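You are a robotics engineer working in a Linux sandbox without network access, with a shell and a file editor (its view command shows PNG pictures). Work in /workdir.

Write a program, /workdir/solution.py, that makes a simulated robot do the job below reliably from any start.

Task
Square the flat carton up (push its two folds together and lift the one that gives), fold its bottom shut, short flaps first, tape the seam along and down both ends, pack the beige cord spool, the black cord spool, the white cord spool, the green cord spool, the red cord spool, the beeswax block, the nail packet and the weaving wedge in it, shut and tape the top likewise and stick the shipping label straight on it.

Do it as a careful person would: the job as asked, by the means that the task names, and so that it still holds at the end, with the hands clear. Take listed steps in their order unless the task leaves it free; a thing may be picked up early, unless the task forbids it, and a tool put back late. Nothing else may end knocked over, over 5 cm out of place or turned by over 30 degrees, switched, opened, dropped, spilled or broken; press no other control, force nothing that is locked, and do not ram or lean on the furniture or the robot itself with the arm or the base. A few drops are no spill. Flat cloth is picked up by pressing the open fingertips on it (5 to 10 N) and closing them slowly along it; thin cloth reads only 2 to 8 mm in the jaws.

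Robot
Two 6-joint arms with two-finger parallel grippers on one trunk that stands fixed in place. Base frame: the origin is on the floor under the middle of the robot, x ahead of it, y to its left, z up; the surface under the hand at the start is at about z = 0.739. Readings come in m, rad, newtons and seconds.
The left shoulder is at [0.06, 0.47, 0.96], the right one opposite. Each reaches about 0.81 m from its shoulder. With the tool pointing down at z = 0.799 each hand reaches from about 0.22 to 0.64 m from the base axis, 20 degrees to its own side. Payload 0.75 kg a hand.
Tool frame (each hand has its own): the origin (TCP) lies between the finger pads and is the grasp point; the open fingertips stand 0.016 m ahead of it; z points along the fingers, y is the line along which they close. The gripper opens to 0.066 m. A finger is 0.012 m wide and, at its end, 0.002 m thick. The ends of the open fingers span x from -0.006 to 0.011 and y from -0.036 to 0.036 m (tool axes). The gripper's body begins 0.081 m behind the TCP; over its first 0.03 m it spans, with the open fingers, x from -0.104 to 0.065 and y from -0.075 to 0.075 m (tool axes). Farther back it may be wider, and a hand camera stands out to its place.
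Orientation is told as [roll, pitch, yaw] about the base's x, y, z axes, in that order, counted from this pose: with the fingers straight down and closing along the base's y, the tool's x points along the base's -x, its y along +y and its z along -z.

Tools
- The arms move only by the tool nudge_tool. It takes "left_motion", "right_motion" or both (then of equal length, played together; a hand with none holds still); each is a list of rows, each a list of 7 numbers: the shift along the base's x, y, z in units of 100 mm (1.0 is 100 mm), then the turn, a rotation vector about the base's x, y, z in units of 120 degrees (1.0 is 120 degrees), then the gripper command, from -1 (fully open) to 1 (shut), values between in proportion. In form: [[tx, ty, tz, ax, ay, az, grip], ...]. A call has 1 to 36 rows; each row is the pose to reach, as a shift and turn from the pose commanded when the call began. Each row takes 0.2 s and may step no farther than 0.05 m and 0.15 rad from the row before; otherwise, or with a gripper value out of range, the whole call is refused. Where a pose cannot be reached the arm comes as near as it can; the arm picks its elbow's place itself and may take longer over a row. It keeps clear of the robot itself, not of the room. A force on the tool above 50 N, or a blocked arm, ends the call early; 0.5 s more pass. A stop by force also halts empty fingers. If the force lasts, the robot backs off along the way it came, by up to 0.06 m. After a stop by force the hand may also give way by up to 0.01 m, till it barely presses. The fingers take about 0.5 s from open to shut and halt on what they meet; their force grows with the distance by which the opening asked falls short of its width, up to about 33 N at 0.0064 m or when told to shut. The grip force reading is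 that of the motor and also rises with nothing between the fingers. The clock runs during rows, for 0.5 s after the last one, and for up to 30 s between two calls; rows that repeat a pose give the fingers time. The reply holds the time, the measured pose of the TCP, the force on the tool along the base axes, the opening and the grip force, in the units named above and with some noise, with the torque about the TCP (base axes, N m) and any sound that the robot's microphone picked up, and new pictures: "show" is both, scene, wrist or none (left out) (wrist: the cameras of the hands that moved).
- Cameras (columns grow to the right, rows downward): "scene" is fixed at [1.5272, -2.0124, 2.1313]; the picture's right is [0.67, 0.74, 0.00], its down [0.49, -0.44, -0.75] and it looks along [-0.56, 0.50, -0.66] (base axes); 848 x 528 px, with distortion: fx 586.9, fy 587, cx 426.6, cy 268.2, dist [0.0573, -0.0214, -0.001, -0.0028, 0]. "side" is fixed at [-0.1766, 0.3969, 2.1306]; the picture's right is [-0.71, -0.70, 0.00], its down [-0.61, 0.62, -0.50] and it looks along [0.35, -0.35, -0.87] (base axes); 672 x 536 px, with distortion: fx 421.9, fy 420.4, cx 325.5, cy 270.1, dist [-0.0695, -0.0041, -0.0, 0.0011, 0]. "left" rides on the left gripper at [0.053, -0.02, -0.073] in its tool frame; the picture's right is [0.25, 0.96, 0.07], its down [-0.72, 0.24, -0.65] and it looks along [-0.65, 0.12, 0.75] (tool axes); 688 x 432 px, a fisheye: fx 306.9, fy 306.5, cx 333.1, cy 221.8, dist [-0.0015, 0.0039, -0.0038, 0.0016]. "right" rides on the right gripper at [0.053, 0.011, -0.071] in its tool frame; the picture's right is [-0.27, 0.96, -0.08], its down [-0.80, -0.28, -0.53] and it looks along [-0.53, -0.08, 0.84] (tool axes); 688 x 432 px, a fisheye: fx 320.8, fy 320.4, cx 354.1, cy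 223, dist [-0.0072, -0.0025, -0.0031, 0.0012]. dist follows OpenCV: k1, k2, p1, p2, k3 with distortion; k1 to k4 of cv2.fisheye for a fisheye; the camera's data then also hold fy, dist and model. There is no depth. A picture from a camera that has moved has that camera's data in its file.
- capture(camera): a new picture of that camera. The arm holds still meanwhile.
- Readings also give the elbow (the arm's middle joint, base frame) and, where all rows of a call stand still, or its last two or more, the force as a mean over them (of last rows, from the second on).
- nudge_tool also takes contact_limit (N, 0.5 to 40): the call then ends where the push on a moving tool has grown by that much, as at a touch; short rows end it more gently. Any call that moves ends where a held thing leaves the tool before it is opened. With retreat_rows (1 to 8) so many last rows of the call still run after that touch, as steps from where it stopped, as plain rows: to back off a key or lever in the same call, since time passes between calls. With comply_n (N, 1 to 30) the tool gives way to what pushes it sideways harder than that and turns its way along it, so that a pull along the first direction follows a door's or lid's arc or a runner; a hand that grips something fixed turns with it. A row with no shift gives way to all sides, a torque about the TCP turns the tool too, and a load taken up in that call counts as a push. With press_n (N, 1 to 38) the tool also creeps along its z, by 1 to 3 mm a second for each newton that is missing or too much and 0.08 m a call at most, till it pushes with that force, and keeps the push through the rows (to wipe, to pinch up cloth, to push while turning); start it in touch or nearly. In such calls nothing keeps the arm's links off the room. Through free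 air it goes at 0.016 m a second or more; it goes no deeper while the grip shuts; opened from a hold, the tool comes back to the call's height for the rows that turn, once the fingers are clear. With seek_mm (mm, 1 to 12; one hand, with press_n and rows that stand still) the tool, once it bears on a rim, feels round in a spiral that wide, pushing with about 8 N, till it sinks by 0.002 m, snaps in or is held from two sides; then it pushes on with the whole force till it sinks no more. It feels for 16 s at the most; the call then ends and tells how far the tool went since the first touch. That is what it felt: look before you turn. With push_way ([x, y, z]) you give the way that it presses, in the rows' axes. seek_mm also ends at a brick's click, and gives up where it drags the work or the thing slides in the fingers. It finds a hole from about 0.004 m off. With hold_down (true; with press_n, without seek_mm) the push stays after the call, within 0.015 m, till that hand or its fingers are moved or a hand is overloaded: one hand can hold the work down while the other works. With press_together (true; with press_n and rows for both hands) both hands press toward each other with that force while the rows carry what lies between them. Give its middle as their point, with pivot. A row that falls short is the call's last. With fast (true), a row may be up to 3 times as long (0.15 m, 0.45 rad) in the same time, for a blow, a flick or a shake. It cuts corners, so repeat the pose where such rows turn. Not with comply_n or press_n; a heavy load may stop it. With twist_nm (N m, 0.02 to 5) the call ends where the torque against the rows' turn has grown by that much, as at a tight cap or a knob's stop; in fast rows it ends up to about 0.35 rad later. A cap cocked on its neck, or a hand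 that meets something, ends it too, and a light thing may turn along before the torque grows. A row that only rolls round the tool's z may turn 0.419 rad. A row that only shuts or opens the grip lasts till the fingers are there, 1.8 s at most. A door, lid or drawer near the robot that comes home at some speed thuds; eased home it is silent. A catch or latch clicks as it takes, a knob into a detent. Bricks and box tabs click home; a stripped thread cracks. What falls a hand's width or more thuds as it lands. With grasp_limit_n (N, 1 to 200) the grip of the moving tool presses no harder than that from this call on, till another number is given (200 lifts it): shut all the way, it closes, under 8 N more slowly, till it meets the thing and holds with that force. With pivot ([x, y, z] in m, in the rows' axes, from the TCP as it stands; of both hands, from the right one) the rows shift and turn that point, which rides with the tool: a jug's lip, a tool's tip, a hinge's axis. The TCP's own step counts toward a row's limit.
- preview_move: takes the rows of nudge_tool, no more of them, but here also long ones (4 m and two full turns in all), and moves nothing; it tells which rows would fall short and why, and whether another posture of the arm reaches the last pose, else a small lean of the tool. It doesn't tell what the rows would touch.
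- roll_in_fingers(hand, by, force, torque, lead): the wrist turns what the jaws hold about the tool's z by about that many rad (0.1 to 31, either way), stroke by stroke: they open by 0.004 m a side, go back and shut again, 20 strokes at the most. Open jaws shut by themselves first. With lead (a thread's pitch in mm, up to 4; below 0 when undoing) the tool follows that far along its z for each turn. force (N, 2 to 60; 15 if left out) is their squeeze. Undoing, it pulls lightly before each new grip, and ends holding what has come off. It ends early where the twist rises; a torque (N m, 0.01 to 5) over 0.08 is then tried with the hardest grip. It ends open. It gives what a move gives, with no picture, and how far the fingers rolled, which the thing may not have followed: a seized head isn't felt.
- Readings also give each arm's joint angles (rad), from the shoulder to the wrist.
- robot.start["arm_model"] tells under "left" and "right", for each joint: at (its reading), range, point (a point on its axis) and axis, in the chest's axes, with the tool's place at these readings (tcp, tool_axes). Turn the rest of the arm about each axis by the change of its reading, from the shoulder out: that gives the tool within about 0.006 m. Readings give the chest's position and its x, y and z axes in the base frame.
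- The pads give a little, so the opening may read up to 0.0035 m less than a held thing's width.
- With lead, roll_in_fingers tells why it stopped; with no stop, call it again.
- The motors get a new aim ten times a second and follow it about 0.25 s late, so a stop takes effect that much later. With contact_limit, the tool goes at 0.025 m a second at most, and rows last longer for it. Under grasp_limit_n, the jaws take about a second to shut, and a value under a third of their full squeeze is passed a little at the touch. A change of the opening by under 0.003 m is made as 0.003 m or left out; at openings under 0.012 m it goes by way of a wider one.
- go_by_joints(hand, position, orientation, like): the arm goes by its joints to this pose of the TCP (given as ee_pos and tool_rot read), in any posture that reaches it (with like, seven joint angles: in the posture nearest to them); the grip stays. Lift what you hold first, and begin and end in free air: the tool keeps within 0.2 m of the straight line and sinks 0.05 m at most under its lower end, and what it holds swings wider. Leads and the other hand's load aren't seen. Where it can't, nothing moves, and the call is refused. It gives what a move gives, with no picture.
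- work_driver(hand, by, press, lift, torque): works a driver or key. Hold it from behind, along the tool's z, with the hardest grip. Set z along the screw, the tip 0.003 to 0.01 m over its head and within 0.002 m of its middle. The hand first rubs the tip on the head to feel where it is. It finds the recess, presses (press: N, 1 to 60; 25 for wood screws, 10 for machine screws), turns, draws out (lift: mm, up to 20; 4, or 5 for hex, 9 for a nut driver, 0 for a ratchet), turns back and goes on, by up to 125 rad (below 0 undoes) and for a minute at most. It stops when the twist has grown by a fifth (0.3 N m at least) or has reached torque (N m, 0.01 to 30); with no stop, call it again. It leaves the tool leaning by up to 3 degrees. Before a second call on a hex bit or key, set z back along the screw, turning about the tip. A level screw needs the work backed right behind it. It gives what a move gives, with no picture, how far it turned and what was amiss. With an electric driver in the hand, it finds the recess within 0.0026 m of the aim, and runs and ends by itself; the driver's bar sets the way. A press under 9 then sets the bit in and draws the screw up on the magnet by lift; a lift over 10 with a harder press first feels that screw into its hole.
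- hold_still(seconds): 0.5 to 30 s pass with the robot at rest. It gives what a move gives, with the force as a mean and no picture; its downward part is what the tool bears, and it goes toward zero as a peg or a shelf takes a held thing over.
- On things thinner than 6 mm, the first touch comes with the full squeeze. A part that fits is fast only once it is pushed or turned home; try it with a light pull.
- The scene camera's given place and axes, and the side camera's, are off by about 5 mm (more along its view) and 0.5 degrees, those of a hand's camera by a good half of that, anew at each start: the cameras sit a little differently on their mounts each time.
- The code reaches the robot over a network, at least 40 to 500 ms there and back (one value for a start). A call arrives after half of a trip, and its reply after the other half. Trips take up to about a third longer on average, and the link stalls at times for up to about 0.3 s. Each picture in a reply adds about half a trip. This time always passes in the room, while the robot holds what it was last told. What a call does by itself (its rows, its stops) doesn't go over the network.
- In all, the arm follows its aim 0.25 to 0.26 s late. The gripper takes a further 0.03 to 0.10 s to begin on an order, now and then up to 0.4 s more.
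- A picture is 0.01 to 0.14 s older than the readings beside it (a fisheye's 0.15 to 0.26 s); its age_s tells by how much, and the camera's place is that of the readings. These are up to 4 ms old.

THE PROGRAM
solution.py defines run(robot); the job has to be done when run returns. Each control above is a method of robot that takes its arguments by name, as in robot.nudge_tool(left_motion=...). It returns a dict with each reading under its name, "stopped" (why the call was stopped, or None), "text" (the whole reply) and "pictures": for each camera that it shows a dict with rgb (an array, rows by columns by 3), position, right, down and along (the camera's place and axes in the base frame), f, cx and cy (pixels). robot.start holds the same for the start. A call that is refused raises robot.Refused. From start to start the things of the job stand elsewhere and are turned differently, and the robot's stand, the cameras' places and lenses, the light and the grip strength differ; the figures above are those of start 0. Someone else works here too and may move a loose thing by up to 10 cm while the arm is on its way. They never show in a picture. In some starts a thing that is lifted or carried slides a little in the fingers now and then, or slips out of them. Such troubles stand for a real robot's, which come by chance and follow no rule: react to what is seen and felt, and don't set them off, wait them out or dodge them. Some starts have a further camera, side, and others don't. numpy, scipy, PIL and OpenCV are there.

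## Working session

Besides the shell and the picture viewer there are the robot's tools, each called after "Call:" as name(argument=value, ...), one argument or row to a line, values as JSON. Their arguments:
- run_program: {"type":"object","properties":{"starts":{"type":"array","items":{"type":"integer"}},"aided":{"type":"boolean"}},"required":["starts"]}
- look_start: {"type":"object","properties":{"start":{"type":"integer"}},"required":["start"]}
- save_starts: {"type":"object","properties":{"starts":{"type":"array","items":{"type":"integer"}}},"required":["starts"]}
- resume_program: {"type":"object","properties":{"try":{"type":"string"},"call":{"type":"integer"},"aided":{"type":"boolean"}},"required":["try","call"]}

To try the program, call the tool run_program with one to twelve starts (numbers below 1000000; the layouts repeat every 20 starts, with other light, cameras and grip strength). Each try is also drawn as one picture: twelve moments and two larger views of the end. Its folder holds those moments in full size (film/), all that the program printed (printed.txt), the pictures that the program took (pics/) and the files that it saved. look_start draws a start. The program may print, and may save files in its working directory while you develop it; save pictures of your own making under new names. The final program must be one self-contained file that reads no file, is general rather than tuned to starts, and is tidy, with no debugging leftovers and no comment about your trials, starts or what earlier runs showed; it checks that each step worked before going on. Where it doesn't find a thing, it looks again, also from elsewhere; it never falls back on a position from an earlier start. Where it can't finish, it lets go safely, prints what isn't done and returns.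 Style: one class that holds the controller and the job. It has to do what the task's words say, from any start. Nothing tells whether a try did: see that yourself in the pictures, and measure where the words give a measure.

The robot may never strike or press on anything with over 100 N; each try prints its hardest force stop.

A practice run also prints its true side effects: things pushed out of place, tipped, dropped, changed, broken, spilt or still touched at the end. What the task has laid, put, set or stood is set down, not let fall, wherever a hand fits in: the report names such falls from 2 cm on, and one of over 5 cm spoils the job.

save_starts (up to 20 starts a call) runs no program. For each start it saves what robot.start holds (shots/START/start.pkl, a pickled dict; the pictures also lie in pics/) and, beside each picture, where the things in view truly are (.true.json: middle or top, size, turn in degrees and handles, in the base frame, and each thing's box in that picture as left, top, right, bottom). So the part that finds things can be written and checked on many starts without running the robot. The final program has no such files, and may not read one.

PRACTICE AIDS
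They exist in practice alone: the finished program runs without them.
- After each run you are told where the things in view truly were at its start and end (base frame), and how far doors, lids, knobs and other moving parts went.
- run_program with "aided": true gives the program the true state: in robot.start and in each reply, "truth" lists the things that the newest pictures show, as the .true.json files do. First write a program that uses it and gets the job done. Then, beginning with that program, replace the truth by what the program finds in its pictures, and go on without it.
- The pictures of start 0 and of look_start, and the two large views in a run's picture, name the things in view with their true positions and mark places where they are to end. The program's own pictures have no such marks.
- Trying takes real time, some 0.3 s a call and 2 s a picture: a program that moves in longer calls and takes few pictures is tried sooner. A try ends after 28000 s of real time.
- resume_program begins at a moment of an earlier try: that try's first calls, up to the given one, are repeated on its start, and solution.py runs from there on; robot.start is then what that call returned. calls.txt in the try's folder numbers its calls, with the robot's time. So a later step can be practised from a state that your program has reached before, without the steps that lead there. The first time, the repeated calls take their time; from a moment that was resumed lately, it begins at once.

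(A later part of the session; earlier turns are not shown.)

```bash
cd /workdir && cat dev/src/20_vision.py dev/src/70_pack.py dev/src/80_job.py
```

```text
    # ------------------------------------------------------------------ seeing

    def view(self, hand, fingers=(1, -1)):
        """A picture of the hand's camera, with NaN where the fingers or the lens's rim hide the room."""
        self.reading = self.robot.hold_still(seconds=0.6)
        lens = dict(self.robot.capture(camera=hand)["pictures"][hand])
        q = self.joints(hand) - self.offset[hand]
        p, R = self.chain(hand, q)[:2]
        eye, axes = (lens["position"] - p) @ R, R.T @ np.array([lens["right"], lens["down"], lens["along"]]).T
        colour = cv2.GaussianBlur(np.float32(lens.pop("rgb")), (0, 0), 0.7)
        rows, columns = colour.shape[:2]
        shown = cv2.circle(np.zeros((rows, columns), np.uint8), (int(lens["cx"]), int(lens["cy"])), int(0.48 * columns), 1, -1)
        for side in fingers:
            finger = (FINGER + self.reading[hand + "_finger_gap"] / 2 * Y) * [1, side, 1]
            edges = outlines(list(product(finger, finger)), 24).reshape(-1, 3)
            cv2.fillConvexPoly(shown, cv2.convexHull(np.int32(through_lens(lens, (np.r_[finger, edges] - eye) @ axes))), 0)
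        colour[cv2.erode(shown, np.ones((13, 13))) == 0] = np.nan
        return View(hand, q, eye, axes, lens, colour)

    def look(self, hand, postures):
        views, self.gap[hand] = [], OPEN
        for q in postures:
            self.swing(hand, np.array(q, float))
            views.append(self.view(hand))
        return views

    def camera(self, view):
        p, R = self.chain(view.hand, view.q + self.offset[view.hand])[:2]
        return p + R @ (view.eye + self.mount[view.hand][:3]), R @ exp_rot(self.mount[view.hand][3:]) @ view.axes

    def project(self, view, points):
        eye, axes = self.camera(view)
        return through_lens(view.lens, (points - eye) @ axes)

    def from_above(self, views, area, height):
        """A level grid of points, and the colours against the table's that most of the views show there."""
        xs, ys = (np.arange(low - 0.08, high + 0.08, GRID) for low, high in area)
        points = np.stack(np.meshgrid(xs, ys, [self.table + height], indexing="ij"), -1)[:, :, 0]
        colours = np.ma.masked_invalid([np.log(sample(view.colour, self.project(view, points)) + 8) for view in views])
        colours -= np.ma.median(colours[:, 40:-40:4, 40:-40:4].reshape(len(views), -1, 3), 1)[:, None, None]
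        return points[40:-40, 40:-40], np.float32(np.ma.median(colours, 0).filled(0) @ HUES)

    def spot(self, views, kind, area, count=1):
        """The places in an area that look most like a kind of thing."""
        points, picture = self.from_above(views, area, LOOKS[kind].height)
        azimuths = [0] if kind == "spool" else range(-90, 90, 5)
        matches = np.nan_to_num([cv2.matchTemplate(picture, look, cv2.TM_CCOEFF_NORMED, mask=mask)
                                 for look, mask in (template(kind, azimuth) for azimuth in azimuths)], posinf=0, neginf=0)
        things = []
        for _ in range(count):
            turn, row, column = np.unravel_index(matches.argmax(), matches.shape)
            things.append(Thing(kind, points[row, column] - LOOKS[kind].height * Z, azimuths[turn], matches[turn, row, column]))
            matches[:, norm(points - points[row, column]) < 0.04] = 0
        return things

    def edges(self, image, pixels, reach):
        """Which points of the outlines lie on their silhouette, its normals there, and how far out the picture falls off."""
        inside = np.zeros(image.shape, np.float32)
        for outline in np.int32(16 * pixels):
            cv2.fillPoly(inside, [outline], 1, shift=4)
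        normals = unit((np.roll(pixels, 1, 1) - np.roll(pixels, -1, 1))[..., ::-1] * [1, -1] + 1e-9)
        facing = sample(inside, pixels - 2 * normals) - sample(inside, pixels + 2 * normals) + 0 * sample(image, pixels)
        used = np.abs(facing) > 0.8
        normals = normals[used] * np.sign(facing[used])[:, None]
        if not used.any():
            return used, normals, np.zeros(0)
        steps = np.linspace(-reach, reach, 41)
        inner, outer = (sample(image, pixels[used][:, None] + normals[:, None] * (steps + side * max(1, reach / 15))[:, None])
                        for side in (-1, 1))
        fall = np.nan_to_num(inner - outer) * (1 - 0.3 * (steps / reach) ** 2)
        return used, normals, np.where(fall.max(1) > 0.04, steps[fall.argmax(1)], np.inf)

    def fit(self, views, feature, shape, guess, spread, reach):
        """The numbers with which shape's silhouette matches the views, and the share of the silhouette that matches."""
        guess, spread = np.array(guess, float), np.array(spread, float)
        images = [np.float32(feature(view.colour)) for view in views]
        x = np.zeros(len(guess))
        for window in np.r_[np.geomspace(reach, 4, int(3 * np.log(reach)) - 1), 4]:
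            drawn = []
            for change in np.r_[1e-3 * np.eye(len(x)), [0 * x]]:
                points = shape(guess + spread * (x + change))
                drawn.append([self.project(view, points) for view in views])
            slopes, misses = [], []
            for image, pixels in zip(images, np.swapaxes(drawn, 0, 1)):
                used, normals, miss = self.edges(image, pixels[-1], window)
                slopes.append(((pixels[:-1, used] - pixels[-1, used]) * normals).sum(-1).T / 1e-3)
                misses.append(miss)
            slopes, misses = np.concatenate(slopes), np.minimum(np.concatenate(misses), 1e6)
            step = 0 * x
            for scale in (1, 0.5, 0.3):
                weighted = slopes.T / (1 + ((misses - slopes @ step) / (scale * window)) ** 2) / (4 + 0.5 * window) ** 2
                step = np.linalg.solve(weighted @ slopes + np.eye(len(x)), weighted @ misses - x)
            x += step
        shape(guess + spread * x)
        return guess + spread * x, np.sum(np.abs(misses) < 3) / (len(misses) + 10)

    def lying_carton(self, x, y, z, yaw, opening):
        """The carton on its front wall, whose middle is at x and y, opened by an angle."""
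        R = rot(Z, yaw) @ np.array([Y, Z, X]).T
        faces = carton_faces(180 - opening, [0] * 4, [0] * 4) + HALF_SHORT * heading(180 - opening) + [0, BOARD, WALL / 2]
        return faces @ R.T + [x, y, z]

    def calibrate(self, views):
        """Find the flat carton, and with it the table's height and what the joints and cameras are off by."""
        def shape(x):
            for hand, errors in zip(HANDS, x[4:].reshape(2, 12)):
                self.offset[hand], self.mount[hand] = errors[:6], errors[6:]
            return self.lying_carton(*x[:4], 2)

        spread = np.r_[0.1, 0.1, 0.01, 20, np.tile(np.repeat([0.025, 0.06, 0.004, 0.005], 3), 2)]
        found, match = self.fit(views, warmth, shape, np.r_[0.44, 0.1, 0.739, 0, np.zeros(24)], spread, 80)
        self.table = found[2]
        return found[:4], match

    def find_tools(self, views):
        """The label and the gun's handle, with the feeder and the roll of tape that belong to them."""
        label, handle = (self.spot(views, kind, TOOL_AREA)[0] for kind in ("label", "handle"))
        return [label, handle, label._replace(kind="feeder", foot=label.foot + 0.026 * heading(label.azimuth)),
                handle._replace(kind="roll", foot=handle.foot + rot(Z, handle.azimuth) @ [0.127, 0.023, 0])]

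    def cord_colour(self, views, spool):
        colours = []
        for view in views:
            toward = self.camera(view)[0] - spool.foot
            ring = np.array([rot(Z, angle) @ unit(toward * [1, 1, 0]) for angle in range(-40, 41, 10)])
            points = spool.foot + np.array([0.021 * ring + 0.013 * Z, 0.016 * ring + LOOKS["spool"].height * Z])
            cord, wood = np.log(sample(view.colour, self.project(view, points)) + 8)
            colours.extend(cord - wood if norm(toward[:2]) > 0.45 * toward[2] else np.nan * cord)
        return np.ma.median(np.ma.masked_invalid(colours), 0).filled(-0.8)

    def find_goods(self, views):
        """The goods that are still on the table, by name."""
        names = [name for name in SLOTS if name not in self.packed]
        goods = {name: self.spot(views, kind_of(name), GOODS_AREA)[0] for name in names if name not in CORDS}
        cords = [name for name in names if name in CORDS]
        if cords:
            spools = self.spot(views, "spool", GOODS_AREA, len(cords))
            misfit = [norm((self.cord_colour(views, spool) - [CORDS[name] for name in cords]) @ HUES) ** 2 for spool in spools]
            goods.update({cords[k]: spool for spool, k in zip(spools, linear_sum_assignment(misfit)[1])})
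        return goods

    def survey(self):
        views = {}
        for hand in HANDS:
            self.hop(hand, self.aim[hand])
        self.swing("left", np.array(PARK))
        for hand, further in (("right", TOOL_LOOKS), ("left", GOODS_LOOKS)):
            views[hand] = self.look(hand, CARTON_LOOKS), self.look(hand, further)
            self.swing(hand, np.array(PARK))
        self.flat, match = self.calibrate(views["left"][0] + views["right"][0]); log('cal', self.flat, match)
        self.aim = {h: self.aim[h] + self.offset[h] for h in HANDS}
        self.tools = self.find_tools(views["right"][1])
        self.goods = self.find_goods(views["left"][1])

    def standing_carton(self, x):
        """The standing carton, by its place, its seam's direction, its walls' angle and its upper flaps' angles."""
        lower = 0 if self.box.rim[2] > self.table + 0.15 else 90
        return carton_faces(x[3], x[4:], [lower] * 4) @ rot(Z, x[2]).T + [*x[:2], self.box.rim[2]]

    def find_box(self):
        """Find the standing carton, and whether its upper flaps are open, creased or shut."""
        views = [view for hand in HANDS for view in self.look(hand, BOX_LOOKS)]
        guess, spread = [*self.box.rim[:2], self.box.azimuth, 90], [0.05, 0.05, 15, 8] + [15] * 4
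        found, match = max((self.fit(views, warmth, self.standing_carton, guess + 2 * flaps, spread, reach)
                            for flaps in ([0, 0], [86, 46], [90, 90]) for reach in (25, 70)), key=lambda choice: choice[1]); log('box', found.round(3).tolist(), round(match, 2)); self.dbg()
        if match < 0.4:
            raise Trouble("the carton is not to be seen")
        self.box, self.flaps = Box(np.array([*found[:2], self.box.rim[2]]), found[2]), found[4:]
        self.seen_at = self.reading["time"]

    def obstacles(self):
        things = [Thing(kind, np.array([x, y, self.table]), 0, 1) for kind, x, y in FURNITURE] + self.tools + [*self.goods.values()]
        if self.box:
            top = FLAP * np.cos(np.radians(self.flaps.min()))
            things.append(Thing("carton", self.box.point(up=top - LOOKS["carton"].height), self.box.azimuth, 1))
        return things


    # ------------------------------------------------------------------ packing

    def grasp_steps(self, good, height, lean):
        """The way to a good that leaves the hand most room, leaning about as it will in the carton."""
        point, gap = good.foot + height * Z, min(OPEN, LOOKS[good.kind].width + 0.022)
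        outward, others = unit((point - self.shoulder["left"]) * [1, 1, 0]), [x for x in self.obstacles()[1:] if x is not good]
        choices = []
        for turn, reach, share in product(range(0, 360, 15 if good.kind in ROUND else 180), range(0, 33, 8), (0.8, 0.4, 0)):
            R = rot(np.cross(outward, Z), reach) @ rot(Z, good.azimuth + turn) @ rot(Y, share * lean) @ DOWN
            steps = [Step(point + up * Z, R, PAD, gap) for up in (0.1, 0.045, 0)]
            angles = [self.solve("left", step.point - R @ PAD, R, 1) for step in steps]
            if all(q is not None and q[4] > 0.3 and q[2] > 0.75 and abs(q[5]) < 2.8 for q in angles):
                room = min(clearance(hand_points(steps[-1]), others), 0.012)
                choices.append((room - 0.0004 * reach + 0.0003 * share * abs(lean) - 0.001 * abs(angles[0][5]), steps))
        if not choices:
            raise Trouble(f"the {good.kind} is out of reach")
        return max(choices, key=lambda choice: choice[0])[1]

    def pick(self, name, height):
        good = self.goods[name]
        grasp = self.grasp_steps(good, height, SLOTS[name][3])
        self.ready("left", grasp)
        self.move(left=grasp[1], speed=0.1)
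        seen = min(self.spot([self.view("left")], good.kind, GOODS_AREA, 5), key=lambda thing: norm(thing.foot - good.foot)); log(name, good.foot, round(good.match, 2), seen.foot - good.foot, round(seen.match, 2))
        if seen.match < 0.4 or norm(seen.foot - good.foot) > 0.012:
            raise Trouble(f"the {name} is not where it was")
        self.move(left=[step._replace(point=step.point + 0.7 * (seen.foot - good.foot)) for step in grasp[1:]])
        width = self.grip("left", 0, hold=6, grasp_limit_n=20 if name in CORDS else 12); log('width', width)
        if not 0.6 < width / LOOKS[good.kind].width < 1.2:
            raise Trouble(f"the fingers missed the {name}")
        self.move(left=grasp[0]._replace(gap=None), speed=0.08)
        return width

    def slot(self, name, height, share=1.0):
        """The hand over a good's place, leaning so that its body stays midway between the flaps."""
        box, (along, across, _, lean) = self.box, SLOTS[name]
        R = rot(box.s, -590 * across * share / np.cos(np.radians(0.8 * lean))) @ rot(box.n, lean * share) @ tool_axes(-Z, box.n)
        return Step(box.point(along * share, across * share, height - box.rim[2]), R, PAD)

    def pack(self, name):
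        if not self.goods:
            self.bring(*PACKING_PLACE)
            self.goods = self.find_goods(self.look("left", GOODS_LOOKS))
        self.swing("right", np.array(PARK))
        look, (_, across, bearer, _) = LOOKS[kind_of(name)], SLOTS[name]
        height = look.height - 0.017 if name in CORDS else max(0.01, look.height - 0.013)
        floor = self.table + BOARD + (LOOKS[kind_of(bearer)].height if bearer else 0) + HINGE_STEP
        above = self.slot(name, self.box.rim[2] + FLAP + 0.06, 0.6)
        down = [self.slot(name, floor + height + 4 * abs(across) * look.width + up) for up in (0.1, 0.02, 0)]
        between = above._replace(point=self.box.point(0.17, 0.03, FLAP + 0.07))
        width = self.pick(name, height)
        self.ready("left", [between, above] + down)
        self.move(left=[above, down[0]], speed=0.12)
        self.move(left=down[1], speed=0.06)
        self.move(left=down[2]._replace(push=-2 * Z), speed=0.03, hold=1); self.dbg()
        self.grip("left", min(OPEN, width + 0.012))
        self.packed.append(name)
        del self.goods[name]
        self.move(left=[down[0], above], speed=0.12); self.inbox()
        self.move(left=between, speed=0.12)

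    # ------------------------------------------------------------------ the job

    tries = 3

    def withdraw(self):
        """Put down what the hands hold and take them clear of the work."""
        for hand in HANDS:
            self.hop(hand, self.joints(hand))
        if self.has_gun:
            self.move(right=self.here("right", 0.03 * Z))
            self.gun_sits_well()
            self.return_gun()
        for hand in HANDS:
            self.grip(hand, max(self.gap[hand], min(OPEN, self.reading[hand + "_finger_gap"] + 0.012)))
            with suppress(Trouble):
                self.move(**{hand: self.here(hand, 0.05 * Z - 0.04 * self.here(hand).R[:, 2])})
            self.swing(hand, np.array(PARK))
        self.goods = {}

    def attempt(self, step):
        for self.failures in range(self.tries):
            try:
                step()
                return True
            except (Trouble, self.robot.Refused) as trouble:
                self.note(trouble)
                with suppress(Trouble, self.robot.Refused):
                    self.withdraw()
        return False

    def steps(self):
        return [("find the things", self.survey), ("square the carton up", self.square_up), ("fold the bottom", self.fold),
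                ("tape the bottom", self.tape), ("turn the carton over", self.turn_over),
                *((f"pack the {name}", partial(self.pack, name)) for name in SLOTS),
                ("fold the top", self.fold), ("tape the top", self.tape), ("stick the label on", self.label)]

    def work(self):
        steps = self.steps()
        while steps and self.attempt(steps[0][1]):
            del steps[0]
        if steps:
            print("Not done:", ", ".join(name for name, _ in steps))
```

```bash
cd /workdir && cat dev/src/30_open.py dev/src/40_flaps.py dev/src/50_turn.py
```

```text
    # ------------------------------------------------------------------ squaring the carton up

    def on_folds(self, left, right, yaw, tilts, force=0.0):
        """Both hands' shut fingertips on two points, leaning outward and pushing toward each other."""
        push = force * unit(right - left)
        return (Step(left, pointing(yaw - 90, 90 - tilts[0], 90), gap=0, push=push),
                Step(right, pointing(yaw + 90, 90 - tilts[1], 90), gap=0, push=-push))

    def beside_folds(self, flat, out=0.0, up=0.0):
        """The hands at the two folds of the flat carton, `out` from them."""
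        middle, v = flat[:3] + up * Z, heading(flat[3] + 90)
        return self.on_folds(middle + (0.122 + out) * v + 0.003 * Z, middle - (0.292 + out) * v + 0.003 * Z, flat[3], (26, 28))

    def make_room(self):
        """Slide the flat carton under two fingertips to where the hands have most room at its folds."""
        def room(flat):
            points = [hand_points(step) for step in self.beside_folds(flat, 0.01)]
            points += [self.lying_carton(*pose, 2).reshape(-1, 3) for pose in np.linspace(flat, self.flat, 3)[:2]]
            return min(clearance(np.concatenate(points), self.tools + [*self.goods.values()]), 0.006) - np.abs(flat - wish) @ [0.04, 0.02, 0, 1e-4]

        def on_top(flat, up, force=0.0):
            return [step._replace(push=-force * Z) for step in self.beside_folds(flat, -0.09, up)]

        wish = np.array([0.4, 0.085, self.table, 0])
        goal = max((np.array([x, y, self.table, share * self.flat[3]]) for x in np.arange(0.37, 0.44, 0.015)
                    for y in np.arange(0.04, 0.13, 0.015) for share in (0, 0.5, 1)), key=room); log('room', goal, room(goal))
        down = [on_top(self.flat, 0.1), on_top(self.flat, 0.02)]
        slide = [on_top(flat, 0.006, 6) for flat in (self.flat, goal)] + [on_top(goal, 0.02)]
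        self.ready_both(down + slide)
        self.both(down, speed=0.12)
        self.both(slide, speed=0.03); self.dbg()
        self.both([on_top(goal, 0.15)], speed=0.15)
        self.flat = goal

    def find_flat(self):
        """Find the lying carton; gives the angle to which it is open."""
        views = [view for hand in HANDS for view in self.look(hand, CARTON_LOOKS[5:6])]
        for opening, doubt in ((2, 0), (15, 15), (45, 20), (85, 20)):
            found, match = self.fit(views, warmth, lambda x: self.lying_carton(*x), [*self.flat, opening], [0.1, 0.1, 0, 20, doubt], 60); log('flat', found, round(match, 2))
            if match > 0.65:
                self.flat = found[:4]
                return max(found[4], 2)
        raise Trouble("the lying carton is not to be seen")

    def opened(self, angle, force=0.0, share=0.0, lift=(0, 0), out=0.0):
        """The hands at the folds of the opening carton, which has slid a share of the way to its place."""
        start = self.flat[:3] - 0.292 * heading(self.flat[3] + 90)
        yaw, under = (1 - share) * self.flat[3], start + share * ([*TUBE_PLACE, self.table] - start)
        wall, v = 2 * HALF_SHORT * heading(angle), heading(yaw + 90)
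        under = under + (1 - share) * (0.17 - 0.17 * np.cos(np.radians(self.opening))) * v
        steps = self.on_folds(under + (0.242 + wall[0]) * v + (0.0017 + 0.004 * share + lift[0]) * Z, under + (0.0019 + wall[1] + lift[1]) * Z,
                              yaw, (np.interp(angle, [60, 90], [26, 41]), np.interp(angle, [30, 90], [28, 18])), force)
        return [self.about_waist(hand, step, out) for hand, step in zip(HANDS, steps)]

    def crack_open(self):
        """Push the folds together, at the very height of their hinges, and lift the right one."""
        self.both([[step._replace(push=-3 * Z) for step in self.beside_folds(self.flat, 0.012, up)] for up in (0.012, -0.003)], speed=0.02, hold=1); self.dbg()
        lift = np.array([self.miss(hand)[2] for hand in HANDS]) + 0.001 * np.sin(self.failures * np.array([1, 2]))
        self.both([self.beside_folds(self.flat, 0.012, 0.014), self.opened(2, lift=lift + 0.006, out=1.2), self.opened(2, lift=lift, out=1.2)]); self.dbg()
        for hand in HANDS:
            self.level(hand)
        self.dbg(); self.both([self.opened(2, lift=lift, out=-1)], speed=0.015, hold=1); self.dbg()
        for force in (10, 22):
            self.both([self.opened(2, force, lift=lift)]); self.dbg()
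            if not 0.4 < self.span() < 0.42:
                self.both([self.opened(2, lift=lift + 0.004, out=1.2)])
                raise Trouble("a fingertip slid off the carton's fold")
        shut = self.span()
        self.both([self.opened(*state, lift=lift) for state in ((6, 22), (10, 22), (14, 20), (20, 16), (30, 9))], speed=0.02); self.dbg(); log('span', shut, self.span())
        if not 0.008 < shut - self.span() < 0.03:
            self.both([self.opened(2, 7, lift=lift + 0.002), self.opened(2, lift=lift + 0.004, out=1.2)])
            raise Trouble("the carton did not open")
        self.trim = {hand: np.zeros(6) for hand in HANDS}
        return lift

    def overbend(self):
        """Bend the walls past square for a while, so that they stay square."""
        def bent(angle):
            corner = np.array([*TUBE_PLACE, self.table])
            return self.on_folds(corner + 0.005 * Z + 0.002 * Y + 0.242 * rot(X, angle - 90) @ Y, corner + 0.1727 * Z, 0,
                                 (np.interp(angle, [90, 120], [42, 60]), np.interp(angle, [90, 130], [18, 45])), 1)

        self.flat = np.array([TUBE_PLACE[0], TUBE_PLACE[1] + HALF_LONG, self.table, 0])
        self.both([bent(angle) for angle in (100, 110, 120, 130, 137)], speed=0.04); self.dbg()
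        self.robot.hold_still(seconds=20)
        self.both([bent(angle) for angle in range(130, 89, -10)], speed=0.04); self.dbg()

    def square_up(self):
        if self.box:
            return
        if not self.failures or self.find_flat() < 5:
            self.make_room()
        self.opening = angle = self.find_flat()
        down = [self.opened(angle, lift=(up, up), out=1.8) for up in (0.1, 0.02)]
        for k, hand in enumerate(HANDS):
            self.ready(hand, [pair[k] for pair in down], [-SIDE[hand]])
        self.both(down, speed=0.12)
        if angle < 5:
            lift = self.crack_open()
        else:
            lift = (0.002, 0)
            self.both([self.opened(angle, lift=lift, out=1.8)] + [self.opened(x, 280 / (x + 10), lift=lift) for x in (angle, max(angle, 30))], speed=0.02)
        angles = np.linspace(max(angle, 30), 90, 7)[1:]
        self.both([self.opened(x, 140 / x, share, lift) for x, share in zip(angles, (0.3, 0.6, 0.85, 1, 1, 1))], speed=0.04); self.dbg()
        self.overbend()
        self.stand_up()

    def span(self):
        left, right = (self.here(h).point + self.miss(h) for h in HANDS)
        return norm(left - right)

    def stand_up(self):
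        """Change over from the folds to the end walls, one hand after the other, and stand the tube bottom up."""
        corner = np.array([*TUBE_PLACE, self.table])
        middle = corner + (HALF_LONG + 0.002) * Y

        def at_fold(tilt, gap, out=0.0, up=0.0):
            return Step(corner + [0.4 * min(up, 0), -out, 0.1727 + up], pointing(90, 90 - tilt, 90), TIP + gap / 2 * Y, gap)

        def held(centre, roll, yaw, force=7.0, out=0.0):
            return self.clamp(centre + rot(Z, yaw) @ rot(Y, roll) @ [-0.02, 0, 0.035], 90 + yaw, 90 - roll, force, out, 90)

        box = Box(np.array([*FOLDING_PLACE[0], self.table + WALL + FLAP]), FOLDING_PLACE[1])
        yaw, goal = box.azimuth - 90, box.point(up=-WALL / 2 - 0.001)
        self.move(right=[at_fold(15, gap) for gap in np.linspace(0, OPEN, 5)] + [at_fold(tilt, OPEN) for tilt in (30, 45, 60)]
                  + [at_fold(75, OPEN, 0, 0.004), at_fold(96, OPEN, 0.012, 0.004), at_fold(90, OPEN, 0.01, -0.015),
                     at_fold(81, 0, 0.01, -0.05)], speed=0.04); self.dbg()
        self.move(left=[self.here("left", [0, 0.02, 0.003]), self.here("left", [0, 0.03, 0.12]),
                        held(middle + 0.088 * Z, 0, 0, 0, 0.015)[0]._replace(gap=0)], speed=0.08)
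        self.grip("left", 0.05)
        self.both([held(middle + 0.088 * Z, 0, 0, force) for force in (0, 7)], speed=0.03, hold=2); self.dbg()
        self.both([held(middle + 0.12 * Z, 5, 0), held(middle + 0.17 * Z, 30, 0.2 * yaw), held(goal + 0.045 * Z, 60, 0.7 * yaw),
                   held(goal + 0.015 * Z, 90, yaw), held(goal, 90, yaw)], spin=0.35); self.dbg()
        self.both([held(goal, 90, yaw, 0, out) for out in (0, 0.03)] + [held(goal + 0.15 * Z, 90, yaw, 0, 0.06)], speed=0.08); self.dbg()
        self.box = box

    # ------------------------------------------------------------------ folding the flaps

    def fold(self):
        self.bring(*FOLDING_PLACE)
        self.fold_flaps(self.box)

    def fold_flaps(self, box):
        """Fold both short flaps together, hold them under the left hand, and press the long flaps over them."""
        s, n = box.s, box.n

        def plug(point):
            return Step(point, rot(s, 8) @ rot(n, -20) @ tool_axes(-Z, -s), fingertip(-1), OPEN)

        def backstop(point):
            return Step(point, rot(n, 33) @ tool_axes(-Z, s), fingertip(1), OPEN)

        def near(angle, force=0.0, up=0.0, back=0.0):
            R = pointing(box.azimuth - 55, np.interp(angle, [0, 45, 90], [8, 20, 32]))
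            return Step(box.on_flap(-n, angle, FLAP) - 0.075 * s + up * Z, R, np.array([0.0125, 0, back - 0.007]), 0, -force * Z)

        def far(angle, force=0.0, up=0.0):
            R = pointing(box.azimuth - 120, np.interp(angle, [0, 45, 90], [28, 24, 32]))
            return Step(box.on_flap(n, angle, FLAP) + 0.035 * s + up * Z, R, np.array([0.0135, 0, -0.01]), 0,
                        -force * (Z + 0.3 * (angle < 45) * n))

        angles = range(0, 101, 10)
        left = [plug(box.on_flap(s, 0, 0.15, 0.044)), plug(box.on_flap(s, 0, 0.07, 0.024))]
        left += [plug(box.on_flap(s, angle, 0.07)) for angle in angles] + [plug(box.point(0.016, 0.005, -0.032))]
        right = [backstop(box.on_flap(-s, 0, 0.125, 0.045)), backstop(box.on_flap(-s, 0, 0.06, 0.024))]
        right += [backstop(box.on_flap(-s, angle, np.interp(angle, [30, 90], [0.06, 0.052]))) for angle in angles]
        leave = [plug(box.point(*place)) for place in ((0.024, 0.008, -0.005), (0.032, 0.012, 0.055), (0.07, 0.03, 0.125))]
        self.ready("left", left + leave)
        away = [backstop(box.point(-0.1, 0, 0.025)), backstop(box.point(-0.14, 0, 0.13))]
        self.ready("right", right + away)
        self.move(left=left[1], right=right[1], speed=0.1)
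        self.move(left=left[2:], right=right[2:], speed=0.04); self.dbg()
        self.move(right=away, speed=0.1)

        first = [near(0, up=0.04), near(0, up=0.008)] + [near(angle, 4) for angle in (0, 10, 20, 30, 42)]
        rest = [near(angle, 4) for angle in (50, 60, 70, 80, 86)] + [near(86, 8)]
        release = [near(angle) for angle in (80, 65, 55)] + [near(55, 0, 0.01, 0.04), near(55, 0, 0.06, 0.08)]
        self.ready("right", first + rest + release)
        self.move(right=first[1:], speed=0.025); self.dbg()
        self.move(left=leave, speed=0.06); self.dbg()
        self.move(right=rest, speed=0.04); self.dbg()
        self.robot.hold_still(seconds=5)

        first = [far(0, up=0.04), far(0, up=0.008)] + [far(angle, 4) for angle in range(0, 51, 10)]
        rest = [far(angle, 5) for angle in (60, 70, 80, 86)]
        back = [far(angle) for angle in (80, 70, 60, 52)] + [far(48, up=0.06)]
        self.ready("left", first + rest + back)
        self.move(left=first[1:], speed=0.04); self.dbg()
        self.move(right=release, speed=0.04); self.dbg()
        self.move(left=rest, speed=0.04); self.dbg()
        self.robot.hold_still(seconds=10); self.dbg()
        self.move(left=back, speed=0.04); self.dbg()

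    # ------------------------------------------------------------------ turning the carton

    def bring(self, place, azimuth):
        """Find the carton, and slide it to a place unless it stands there."""
        for _ in range(4):
            if self.seen_at != self.reading["time"]:
                self.find_box()
            if norm(self.box.rim[:2] - place) < 0.013 and abs(self.box.azimuth - azimuth) < 5:
                return
            self.shove_box(self.box, place, azimuth)
        raise Trouble("the carton does not slide to its place")

    def shove_box(self, box, place, azimuth):
        """Cage two opposite corners between the open fingers and slide the carton to a place."""
        def corner(hand, box, out=0.0, up=0.0):
            sign, toward = SIDE[hand], box.azimuth - 55
            point = box.point(sign * (HALF_LONG - 0.0233), sign * (HALF_SHORT - 0.0153), up - 0.028)
            return Step(point + sign * out * heading(toward), pointing(toward + 90 + 90 * sign, 41 + 80 * up), gap=OPEN)

        goal = np.array([*place, box.rim[2]])
        boxes = [Box(box.rim + k * (goal - box.rim), box.azimuth + k * (azimuth - box.azimuth)) for k in np.linspace(0, 1, 7)]
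        ways = {h: [corner(h, box, 0.065, 0.13), corner(h, box, 0.06)] + [corner(h, b) for b in boxes]
                + [corner(h, boxes[-1], 0.05), corner(h, boxes[-1], 0.05, 0.13)] for h in HANDS}
        for hand in HANDS:
            self.ready(hand, ways[hand])
        for part, speed in ((slice(1, 2), 0.15), (slice(2, -1), 0.05), (slice(-1, None), 0.15)):
            self.move(**{h: ways[h][part] for h in HANDS}, speed=speed)
        self.box = boxes[-1]

    def clamp(self, centre, azimuth, roll, force, out=0.0, right_roll=0):
        """Both end walls pressed: the left hand's two fingertips turn the carton about the right hand's shut tip."""
        s = heading(azimuth)
        reach = (HALF_LONG + BOARD + out) * s
        return (Step(centre + reach, pointing(azimuth + 180, 8, roll), gap=0.05, push=-force * s),
                Step(centre - reach, pointing(18 + 0.8 * azimuth, 8, right_roll), gap=0, push=force * s))

    def turn_over(self):
        self.bring(*TURNING_PLACE)
        box, (place, azimuth) = self.box, TURNING_PLACE
        low, high = box.point(up=-0.085), box.point(up=-0.005)
        goal = np.array([*place, self.table + 0.087])
        before = [self.clamp(high + 0.1 * Z, box.azimuth, 90, 0, 0.04), self.clamp(low, box.azimuth, 90, 0, 0.025)]
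        press = [self.clamp(low, box.azimuth, 90, force) for force in (0, 7)]
        turn = [self.clamp(high, box.azimuth, roll, 7) for roll in (80, 40, 0, -40, -80)]
        turn += [self.clamp(goal + up * Z, azimuth, -90, 7) for up in (0.03, 0)]
        after = [self.clamp(goal + up * Z, azimuth, -90, 0, out) for up, out in ((0, 0), (0.01, 0.02), (0.2, 0.04))]
        self.ready_both(before + press + turn + after)
        self.both(before[1:], speed=0.12)
        self.both(press, speed=0.025, hold=2)
        self.both(turn, spin=0.4)
        self.box, self.flaps = Box(np.array([*place, self.table + WALL + BOARD]), azimuth), np.zeros(4)
        self.both(after, speed=0.08)
        self.bring(*PACKING_PLACE)
```

```bash
cd /workdir && cat dev/src/60_tape.py dev/src/75_label.py dev/base3.py dev/mk3.sh dev/f19.py
```

```text
    # ------------------------------------------------------------------ the tape gun

    def lying_gun(self, x):
        return gun_faces() @ pointing(x[2], 90, 180).T + [*x[:2], self.table + 0.03]

    def gun_steps(self, place):
        """The hand's way down to the lying gun, and the gun's way over its nose onto its edge and upright into the air."""
        def turned(yaw, pitch, roll):
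            return rot(Z, yaw) @ rot(Y, pitch) @ rot(X, roll) @ pointing(0, 90, 180)

        grasp, yaw = np.array([*place[:2], self.table + 0.03]), place[2]
        nose = grasp + turned(yaw, 0, 0) @ GUN_NOSE
        aloft = [Step(nose + 0.06 * Z, turned(-28, 30, 70), GUN_NOSE), Step(np.array([0.5, -0.38, self.table + 0.15]), turned(-35, 90, 90), GUN_NOSE)]
        for roll in range(6, 24, 2):
            down = [Step(grasp + up * Z, turned(yaw, 0, roll + 30 * up), 0 * Z, 0.05) for up in (0.18, 0.055, 0)]
            rise = [Step(nose, turned(*angles), GUN_NOSE) for angles in ((yaw, 0, roll), (yaw, 3, 25), (yaw / 2 - 14, 7, 60))] + aloft
            with suppress(Trouble):
                self.posture("right", self.with_gun(*down, *rise))
                return self.with_gun(*down), self.with_gun(*rise)
        raise Trouble("the tape gun's place is out of reach")

    def with_gun(self, *steps):
        """The hand's steps for steps of the gun, as it now sits in the fingers."""
        shift, R = self.gun[:3], exp_rot(self.gun[3:])
        return [step._replace(R=step.R @ R.T, at=shift + R @ step.at) for step in steps]

    def gun_sits_well(self):
        """Measure how the gun sits in the fingers."""
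        views = [self.view("right", fingers=()), self.view("left")]
        p, R = self.pose("right")
        self.gun, match = max((self.fit(views, redness, lambda x: p + (gun_faces() @ exp_rot(x[3:]).T + x[:3]) @ R.T,
                                        [0.005, 0, slide, 0, pivot, 0], [0.02, 0.003, 0.02, 0.08, 0.15, 0.05], 70)
                               for slide, pivot in ((0.003, -0.05), (0.02, 0), (0.003, -0.4), (0.003, 0.4))), key=lambda choice: choice[1]); log('gun', (self.gun[:3] * 1000).round(), np.degrees(self.gun[3:]).round(), round(match, 2)); self.troll()
        return self.gun[2] < 0.015 and self.gun[0] > -0.008 and abs(self.gun[4]) < 0.25

    def take_gun(self, then):
        views = self.look("right", TOOL_LOOKS[1:])
        self.tools = self.find_tools(views)
        handle = self.tools[1]
        guess = [*(handle.foot + 0.048 * heading(handle.azimuth))[:2], handle.azimuth]
        place, match = self.fit(views, redness, self.lying_gun, guess, [0.02, 0.02, 10], 20); log('gun at', place, round(match, 2))
        if match < 0.5:
            raise Trouble("the tape gun is not to be seen")
        if self.gun_home is None:
            self.gun_home = place
        down, rise = self.gun_steps(place)
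        self.ready("right", down + rise + then)
        self.move(right=down[1], speed=0.12)
        seen, match = self.fit([self.view("right", fingers=())], redness, self.lying_gun, place, [0.01, 0.01, 3], 40); log('hover', seen, round(match, 2))
        if match < 0.25 or norm((seen - place)[:2]) > 0.012:
            raise Trouble("the tape gun has been moved")
        down, rise = self.gun_steps((place + seen) / 2)
        self.move(right=down[2])
        if not 0.016 < self.grip("right", 0, hold=5, grasp_limit_n=200) < 0.028:
            raise Trouble("the fingers missed the tape gun's handle")
        self.has_gun = True
        self.move(right=rise[:3], speed=0.08, spin=0.35)
        self.load["right"] = GUN_LOAD
        self.move(right=rise[3:], speed=0.08, spin=0.35)

    def return_gun(self):
        down, rise = self.gun_steps(self.gun_home)
        self.move(right=rise[::-1], speed=0.08, spin=0.35)
        self.has_gun, self.gun, self.load["right"] = False, np.zeros(6), (0.0, 0 * Z)
        self.grip("right", 0.05)
        self.move(right=down[1::-1], speed=0.1)

    # ------------------------------------------------------------------ taping

    def roller(self, along, up, lean, forward=0.0, down=0.0):
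        box = self.box
        return Step(box.point(along, 0, BOARD + up), pointing(box.azimuth - 90, 0, -lean), ROLLER, 0, forward * box.s - down * Z)

    def seam_hold(self, up, force=0.0):
        return Step(self.box.point(0.045, 0, BOARD + up), pointing(self.box.azimuth + 180, 50), gap=OPEN, push=-force * Z)

    def side_hold(self, up, force=0.0, forward=0.0):
        box = self.box
        return Step(box.point(0.03, 0.06, BOARD + up), pointing(box.azimuth + 90, 45), gap=OPEN, push=forward * box.s - force * Z)

    def roll(self, *places, speed=0.03, **options):
        self.move(right=self.with_gun(*(self.roller(*place) for place in places)), speed=speed, **options); self.troll(places[-1][2:])

    def stick_to_wall(self, end, up, lean):
        """Press the roller on an end wall just hard enough for the tape to take; gives the place where it touches."""
        along, rips = end * (HALF_LONG + BOARD + ROLLER_RADIUS), self.sounds.count("rip")
        self.roll((along, up, lean, -3 * end), hold=1)
        along += np.clip(self.miss("right") @ self.box.s, -0.008, 0.008)
        for force in (5, 6.5, 8, 10, 12):
            self.roll((along, up, lean, -force * end), left=self.side_hold(0, 16, force / 2) if end > 0 else None, hold=2)
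            if self.sounds.count("rip") > rips:
                return along, -force * end
        raise Trouble("the tape does not stick to the wall")

    def lay_tape(self):
        top, self.sounds = ROLLER_RADIUS, ""
        self.roll((-0.156, -0.036, -38), speed=0.06)
        wall, force = self.stick_to_wall(-1, -0.036, -38)
        for up in np.arange(0.004, 0.04, 0.004):
            self.roll((wall, up, -38, force))
            if self.miss("right") @ self.box.s > 0.01:
                break
        self.roll((-0.104, top, -28, 0, 7))
        self.roll((-0.104, top, 14, 0, 7), hold=1)
        top += np.clip(self.miss("right")[2], -0.008, 0.004)
        self.roll((-0.104, top, 14, 0, 7), (-0.05, top, 14, 1, 7))
        self.move(left=[self.seam_hold(0.03), self.side_hold(0.03), self.side_hold(0, 16)], speed=0.08); self.dbg()
        self.roll((0.03, top, 16, 1, 7))
        self.roll((0.112, top, 24, 1, 7))
        self.roll((0.12, top + 0.005, 30), (0.146, top + 0.003, 58), (0.146, -0.016, 58), speed=0.05)
        wall, force = self.stick_to_wall(1, -0.016, 58)
        self.roll((wall, -0.042, 58, force, 1), hold=1)
        snaps = self.sounds.count("snap")
        for lean in range(48, 20, -5):
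            self.roll((wall, -0.042, lean, force), spin=0.2)
            if self.sounds.count("snap") > snaps:
                break
        self.roll((wall + 0.004, -0.042, 45), (0.166, -0.03, 45), (0.166, 0.06, 25), left=self.side_hold(0, 8), speed=0.08)

    def tape(self):
        self.bring(*TAPING_PLACE)
        start = self.roller(-0.166, 0.04, -25)
        self.ready("left", [self.seam_hold(up) for up in (0.1, 0, 0.03)] + [self.side_hold(up) for up in (0.03, 0)])
        self.move(left=[self.seam_hold(0.04, 2), self.seam_hold(0, 14)]); self.dbg()
        self.take_gun([start, self.roller(0.14, -0.04, 58)])
        self.move(right=start, speed=0.1)
        if not self.gun_sits_well():
            raise Trouble("the tape gun slid in the fingers")
        self.lay_tape(); log('SOUNDS', self.sounds)
        self.move(right=self.with_gun(Step(self.box.point(0, -0.03, 0.07), pointing(self.box.azimuth - 90, -15), ROLLER), start), speed=0.12)
        self.move(left=self.side_hold(0.08), speed=0.08)
        self.ready("left", [self.seam_hold(0.08)])
        self.gun_sits_well()
        self.return_gun()
        self.bring(*TURNING_PLACE)
        views = [view for hand in HANDS for view in self.look(hand, CARTON_LOOKS[4:5])]; self.seen_at = self.reading["time"]
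        if self.flaps.min() < 70:
            raise Trouble("the tape does not hold the flaps")

    # ------------------------------------------------------------------ labelling

    def flat_label(self, x):
        corners = np.array([[1, 1, 0], [-1, 1, 0], [-1, -1, 0], [1, -1, 0]]) * LOOKS["label"][:3] / 2
        return outlines([corners @ rot(Z, x[3]).T + x[:3]], 48)

    def label(self):
        self.bring(*TURNING_PLACE)
        box = self.box
        views = self.look("right", TOOL_LOOKS[1:])
        self.tools = self.find_tools(views)
        guess = [*self.tools[0].foot + LOOKS["label"].height * Z, self.tools[0].azimuth]
        found, match = self.fit(views, whiteness, self.flat_label, guess, [0.01, 0.01, 0.003, 10], 15); log('label', found, found - guess, match)

        def pinch(back, up, gap):
            return Step(found[:3] - (0.041 + back) * heading(found[3]) + up * Z, pointing(found[3], 22, 90), gap=gap)

        def lay(along, up, gap=0, pitch=30):
            return Step(box.point(along, -0.04, BOARD + up), pointing(box.azimuth, pitch, 90), gap=gap)

        def press(along, up, force=0.0):
            return Step(box.point(along, -0.04, BOARD + up), pointing(box.azimuth + 180, 65), gap=0.04, push=-force * Z)

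        take = [pinch(0.05, 0.08, 0.024), pinch(0.035, 0.002, 0.024), pinch(0, 0, 0.024)]
        carry = [pinch(0.01, 0.005, 0), pinch(0.04, 0.05, 0), pinch(0.04, 0.15, 0), lay(-0.045, 0.11)]
        self.ready("right", take + carry + [lay(-0.041, 0.008)])
        self.move(right=take[1]); self.level("right"); self.view("right"); self.dbg()
        self.move(right=take[2], speed=0.03); self.view("right"); self.dbg()
        log(self.grip("right", 0, hold=5, grasp_limit_n=200)); self.view("right")
        self.move(right=carry[:2], speed=0.03); self.view("right"); self.tlabel()
        self.move(right=carry[2:], speed=0.1); self.view("right"); self.view("left"); self.tlabel()
        self.move(right=lay(-0.041, 0.04), speed=0.03); self.view("right"); self.tlabel()
        self.move(right=lay(-0.041, 0.008), speed=0.02); self.view("right"); self.tlabel()
        self.ready("left", [press(0.04, 0.08), press(0, 0)])
        for along in (0.04, 0.015):
            self.move(left=[press(along, 0.012), press(along, 0, 6), press(along, 0, 6), press(along, 0.012)])
        self.move(left=[press(-0.005, 0.012), press(-0.005, 0, 8)]); self.view("right"); self.tlabel()
        self.move(right=[lay(-0.041, 0.01, 0.012), lay(-0.08, 0.01, 0.012)], speed=0.02); self.view("right"); self.tlabel()
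        self.move(right=lay(-0.16, 0.08, 0.012), speed=0.1)
        for along in (-0.005, -0.028, -0.048):
            self.move(left=[press(along, 0.012), press(along, 0, 6), press(along, 0, 6), press(along, 0.012)])
        self.move(left=press(0, 0.1), speed=0.1)
        self.find_box(); self.tlabel()

import pickle, os, time, sys, copy
np.set_printoptions(precision=3,suppress=True,linewidth=200)
LOG=open('log.txt','w',buffering=1)
def log(*a): print(*a,file=LOG)
STATE={}; PICS=[]
class Link:
    def __init__(s,r,b): s.r=r; s.b=b; s.start=r.start; s.Refused=getattr(r,'Refused',Trouble)
    def __getattr__(s,name):
        def f(**k):
            b=s.b; o=getattr(s.r,name)(**k); b.n+=1
            if 'truth' in o: b.T={t['name'].replace('flat carton ',''):t for t in o['truth'] or []}
            if name=='capture':
                c=k['camera']; PICS.append((c,{k:v for k,v in b.reading.items() if k!='pictures'},o))
            else:
                b.reading=o
                for l in o['text'].split('\n'):
                    if l and not l.startswith(('left_','right_','time','chest','left joints allow','right joints allow','stops so far','heard: rip','heard: snap')): log('   TEXT #%d:'%b.n,l)
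            b.keep(); return o
        return f
class B(CartonPacker):
    def __init__(s,robot):
        s.n=0; s.dry=getattr(robot,'dry',0) is True; s.st=int(os.getcwd().split('start')[-1].split('_')[0])
        S=robot.start
        if 'arm_model' not in S:
            S['arm_model']=pickle.load(open(f'/workdir/shots/{s.st%20}/start.pkl','rb'))['arm_model']
        if 'left_joint angles' not in S: S.update({k:v for k,v in pickle.load(open(f'/workdir/shots/{s.st%20}/start.pkl','rb')).items() if k not in S})
        s.T={t['name'].replace('flat carton ',''):t for t in S.get('truth') or []}
        super().__init__(Link(robot,s))
    def calib(s):
        C=pickle.load(open('/workdir/dev/calib.pkl','rb'))[s.st]; s.offset={h:C[h][:6] for h in HANDS}; s.F=C['F']; s.table=s.F[0][2]
        s.aim={h:s.joints(h) for h in HANDS}
    def keep(s): STATE[s.n]=copy.deepcopy({k:v for k,v in s.__dict__.items() if k not in('robot','reading','dry','views')}|{'reading':{k:v for k,v in s.reading.items() if k!='pictures'}})
    def resume(s,run,n):
        d=pickle.load(open(f'/workdir/runs/{run}/state.pkl','rb'))[n]
        if 'off' in d:
            d['offset']=d.pop('off'); d['load']={h:(d['w'][h],d['com']) for h in HANDS}; d['table']=d['F'][0][2]
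        s.__dict__.update(d); s.keep()
    def say(s,*hs):
        for h in hs:
            p,R=s.pose(h); log('#%d'%s.n,h[0],'t%.0f'%s.reading['time'],p+R@s.at[h],'e',(s.miss(h)*1000).round().astype(int),np.degrees(log_rot(R@s.here(h).R.T)).round(1),'F',np.round(s.reading[h+'_wrist_force']).astype(int),'gap%.0f'%(s.reading[h+'_finger_gap']*1000),'q',s.joints(h).round(1))
    def mv(s,**k): s.move(**k); s.say(*[h for h in HANDS if h in k]); s.truth()
    def cap(s,*cs):
        for c in cs:
            if not s.dry: s.robot.capture(camera=c)
    def truth(s):
        T=s.T; c=T.get('flat carton',{}); i=T.get('inside',{})
        log('   TRUTH',c.get('tilt'),i.get('top'),i.get('yaw'),' '.join('%s=%.0f'%(n[0]+n.split()[1][0].upper(),t['now']) for n,t in T.items() if 'now' in t and abs(t['now'])>.5))
        for k,t in T.items():
            if 'tape' in k and 'gun' not in k: log('   ',t)
    def note(s,e):
        import traceback; log('TROUBLE #%d'%s.n,[(f.name,f.lineno) for f in traceback.extract_tb(e.__traceback__)][1:4],repr(e)[:200])
    def inbox(b):
        b.cap('left')
        if 'inside' not in b.T: return
        i=b.T['inside']; box=Box(np.array([*i['top'][:2],b.table]),(i['yaw']-60)%180+60)
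        log('  ',i['top'][:2],i['yaw'],*['%s(%d,%d,%d;%d)'%(n[:3],*(np.array([box.s,box.n,Z])@(b.T[n]['centre']-box.rim)*1000),b.T[n]['tilt']) for n in b.packed if n in b.T])
    def tlabel(b):
        t=b.T.get('shipping label'); log('  #%d LABEL'%b.n,t and [t[k] for k in('centre','size','yaw','tilt','foot_top_z')])
    def go(b,first=0,last=99):
        for k,(name,step) in list(enumerate(b.steps()))[first:last]:
            seen=b.seen_at==b.reading['time']; b.robot.hold_still(seconds=.5); b.seen_at=seen and b.reading['time']; log('== STEP %d %s #%d t%.0f pic%d'%(k,name,b.n,b.reading['time'],len(PICS)))
            if not b.attempt(step): break
    def tgun(s):
        g=s.T.get('red tape gun')
        if g:
            p,R=s.pose('right'); log('     true c',R.T@(g['centre']-p),'h',*[R.T@(np.array(h)-p) for h in g.get('handles',[])])
def run(robot):
    b=B(robot)
    try: exp(b); log('END',b.n)
    except Exception as e:
        import traceback; log('FAIL #%d'%b.n,[(f.name,f.lineno) for f in traceback.extract_tb(e.__traceback__)][1:],repr(e)[:300])
    finally:
        if not b.dry:
            pickle.dump(STATE,open('state.pkl','wb')); pickle.dump((PICS,[]),open('log.pkl','wb'))
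            for i,(c,_,o) in enumerate(PICS): cv2.imwrite('c%02d_%s.jpg'%(i,c),o['pictures'][c]['rgb'][...,::-1])
def _dbg(s):
    T=s.T; i=T.get('inside',{}); I=lambda v:(v*1000).round().astype(int)
    log('#%d L%d'%(s.n,sys._getframe(1).f_lineno),'l',I(s.miss('left')),'r',I(s.miss('right')),T.get('flat carton',{}).get('tilt'),i.get('top'),i.get('yaw'),' '.join(sorted('%s=%.0f'%(n[0]+n.split()[1][0].upper(),t['now']) for n,t in T.items() if 'now' in t and abs(t['now'])>.5 and abs(t['now']-90)>.6)))
B.dbg=_dbg
import types; sys.modules['cp']=_m=types.ModuleType('cp')
for _c in (Thing,Box,Step): _c.__module__='cp'; setattr(_m,_c.__name__,_c)
def _troll(s,tag=''):
    g=s.T.get('red tape gun'); i=s.T.get('inside')
    if i: s.tb=Box(np.array([*i['top'][:2],s.box.rim[2]+.0015]),(i['yaw']-60)%180+60)
    if not g or not hasattr(s,'tb'): return log('no truth')
    h,c=np.array(g['handles'][0]),np.array(g['centre']); R=s.pose('right')[1]; from scipy.optimize import least_squares as ls
    f=lambda w:np.r_[(R@exp_rot(w)@[.094,-.0152,0]-c+h)*1000,np.degrees(np.arccos(-(R@exp_rot(w))[2,2]))-g['tilt'],w[0]*100]
    w=ls(f,np.zeros(3)).x; G=R@exp_rot(w); M=np.array([s.tb.s,s.tb.n,Z]); I=lambda v:(v*1000).round().astype(int); M2=np.array([s.box.s,s.box.n,Z])
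    log('#%d'%s.n,tag,'aim',I(M2@(s.here('right').point-s.box.point(up=BOARD))),'miss',I(M2@s.miss('right')),'true',I(M@(h+G@(ROLLER+.05*X)-s.tb.point(up=BOARD))),'piv,tw',np.degrees(w[1:]).round().astype(int),'tilt',g['tilt']-90,s.sounds.count('rip'),'snap'*s.sounds.count('snap'))
B.troll=_troll
cd /workdir; cat dev/src/[0-8]*.py dev/base3.py dev/$1.py > solution.py; python3 dev/dry3.py $2
def exp(b):
    if not b.dry: b.go()
```

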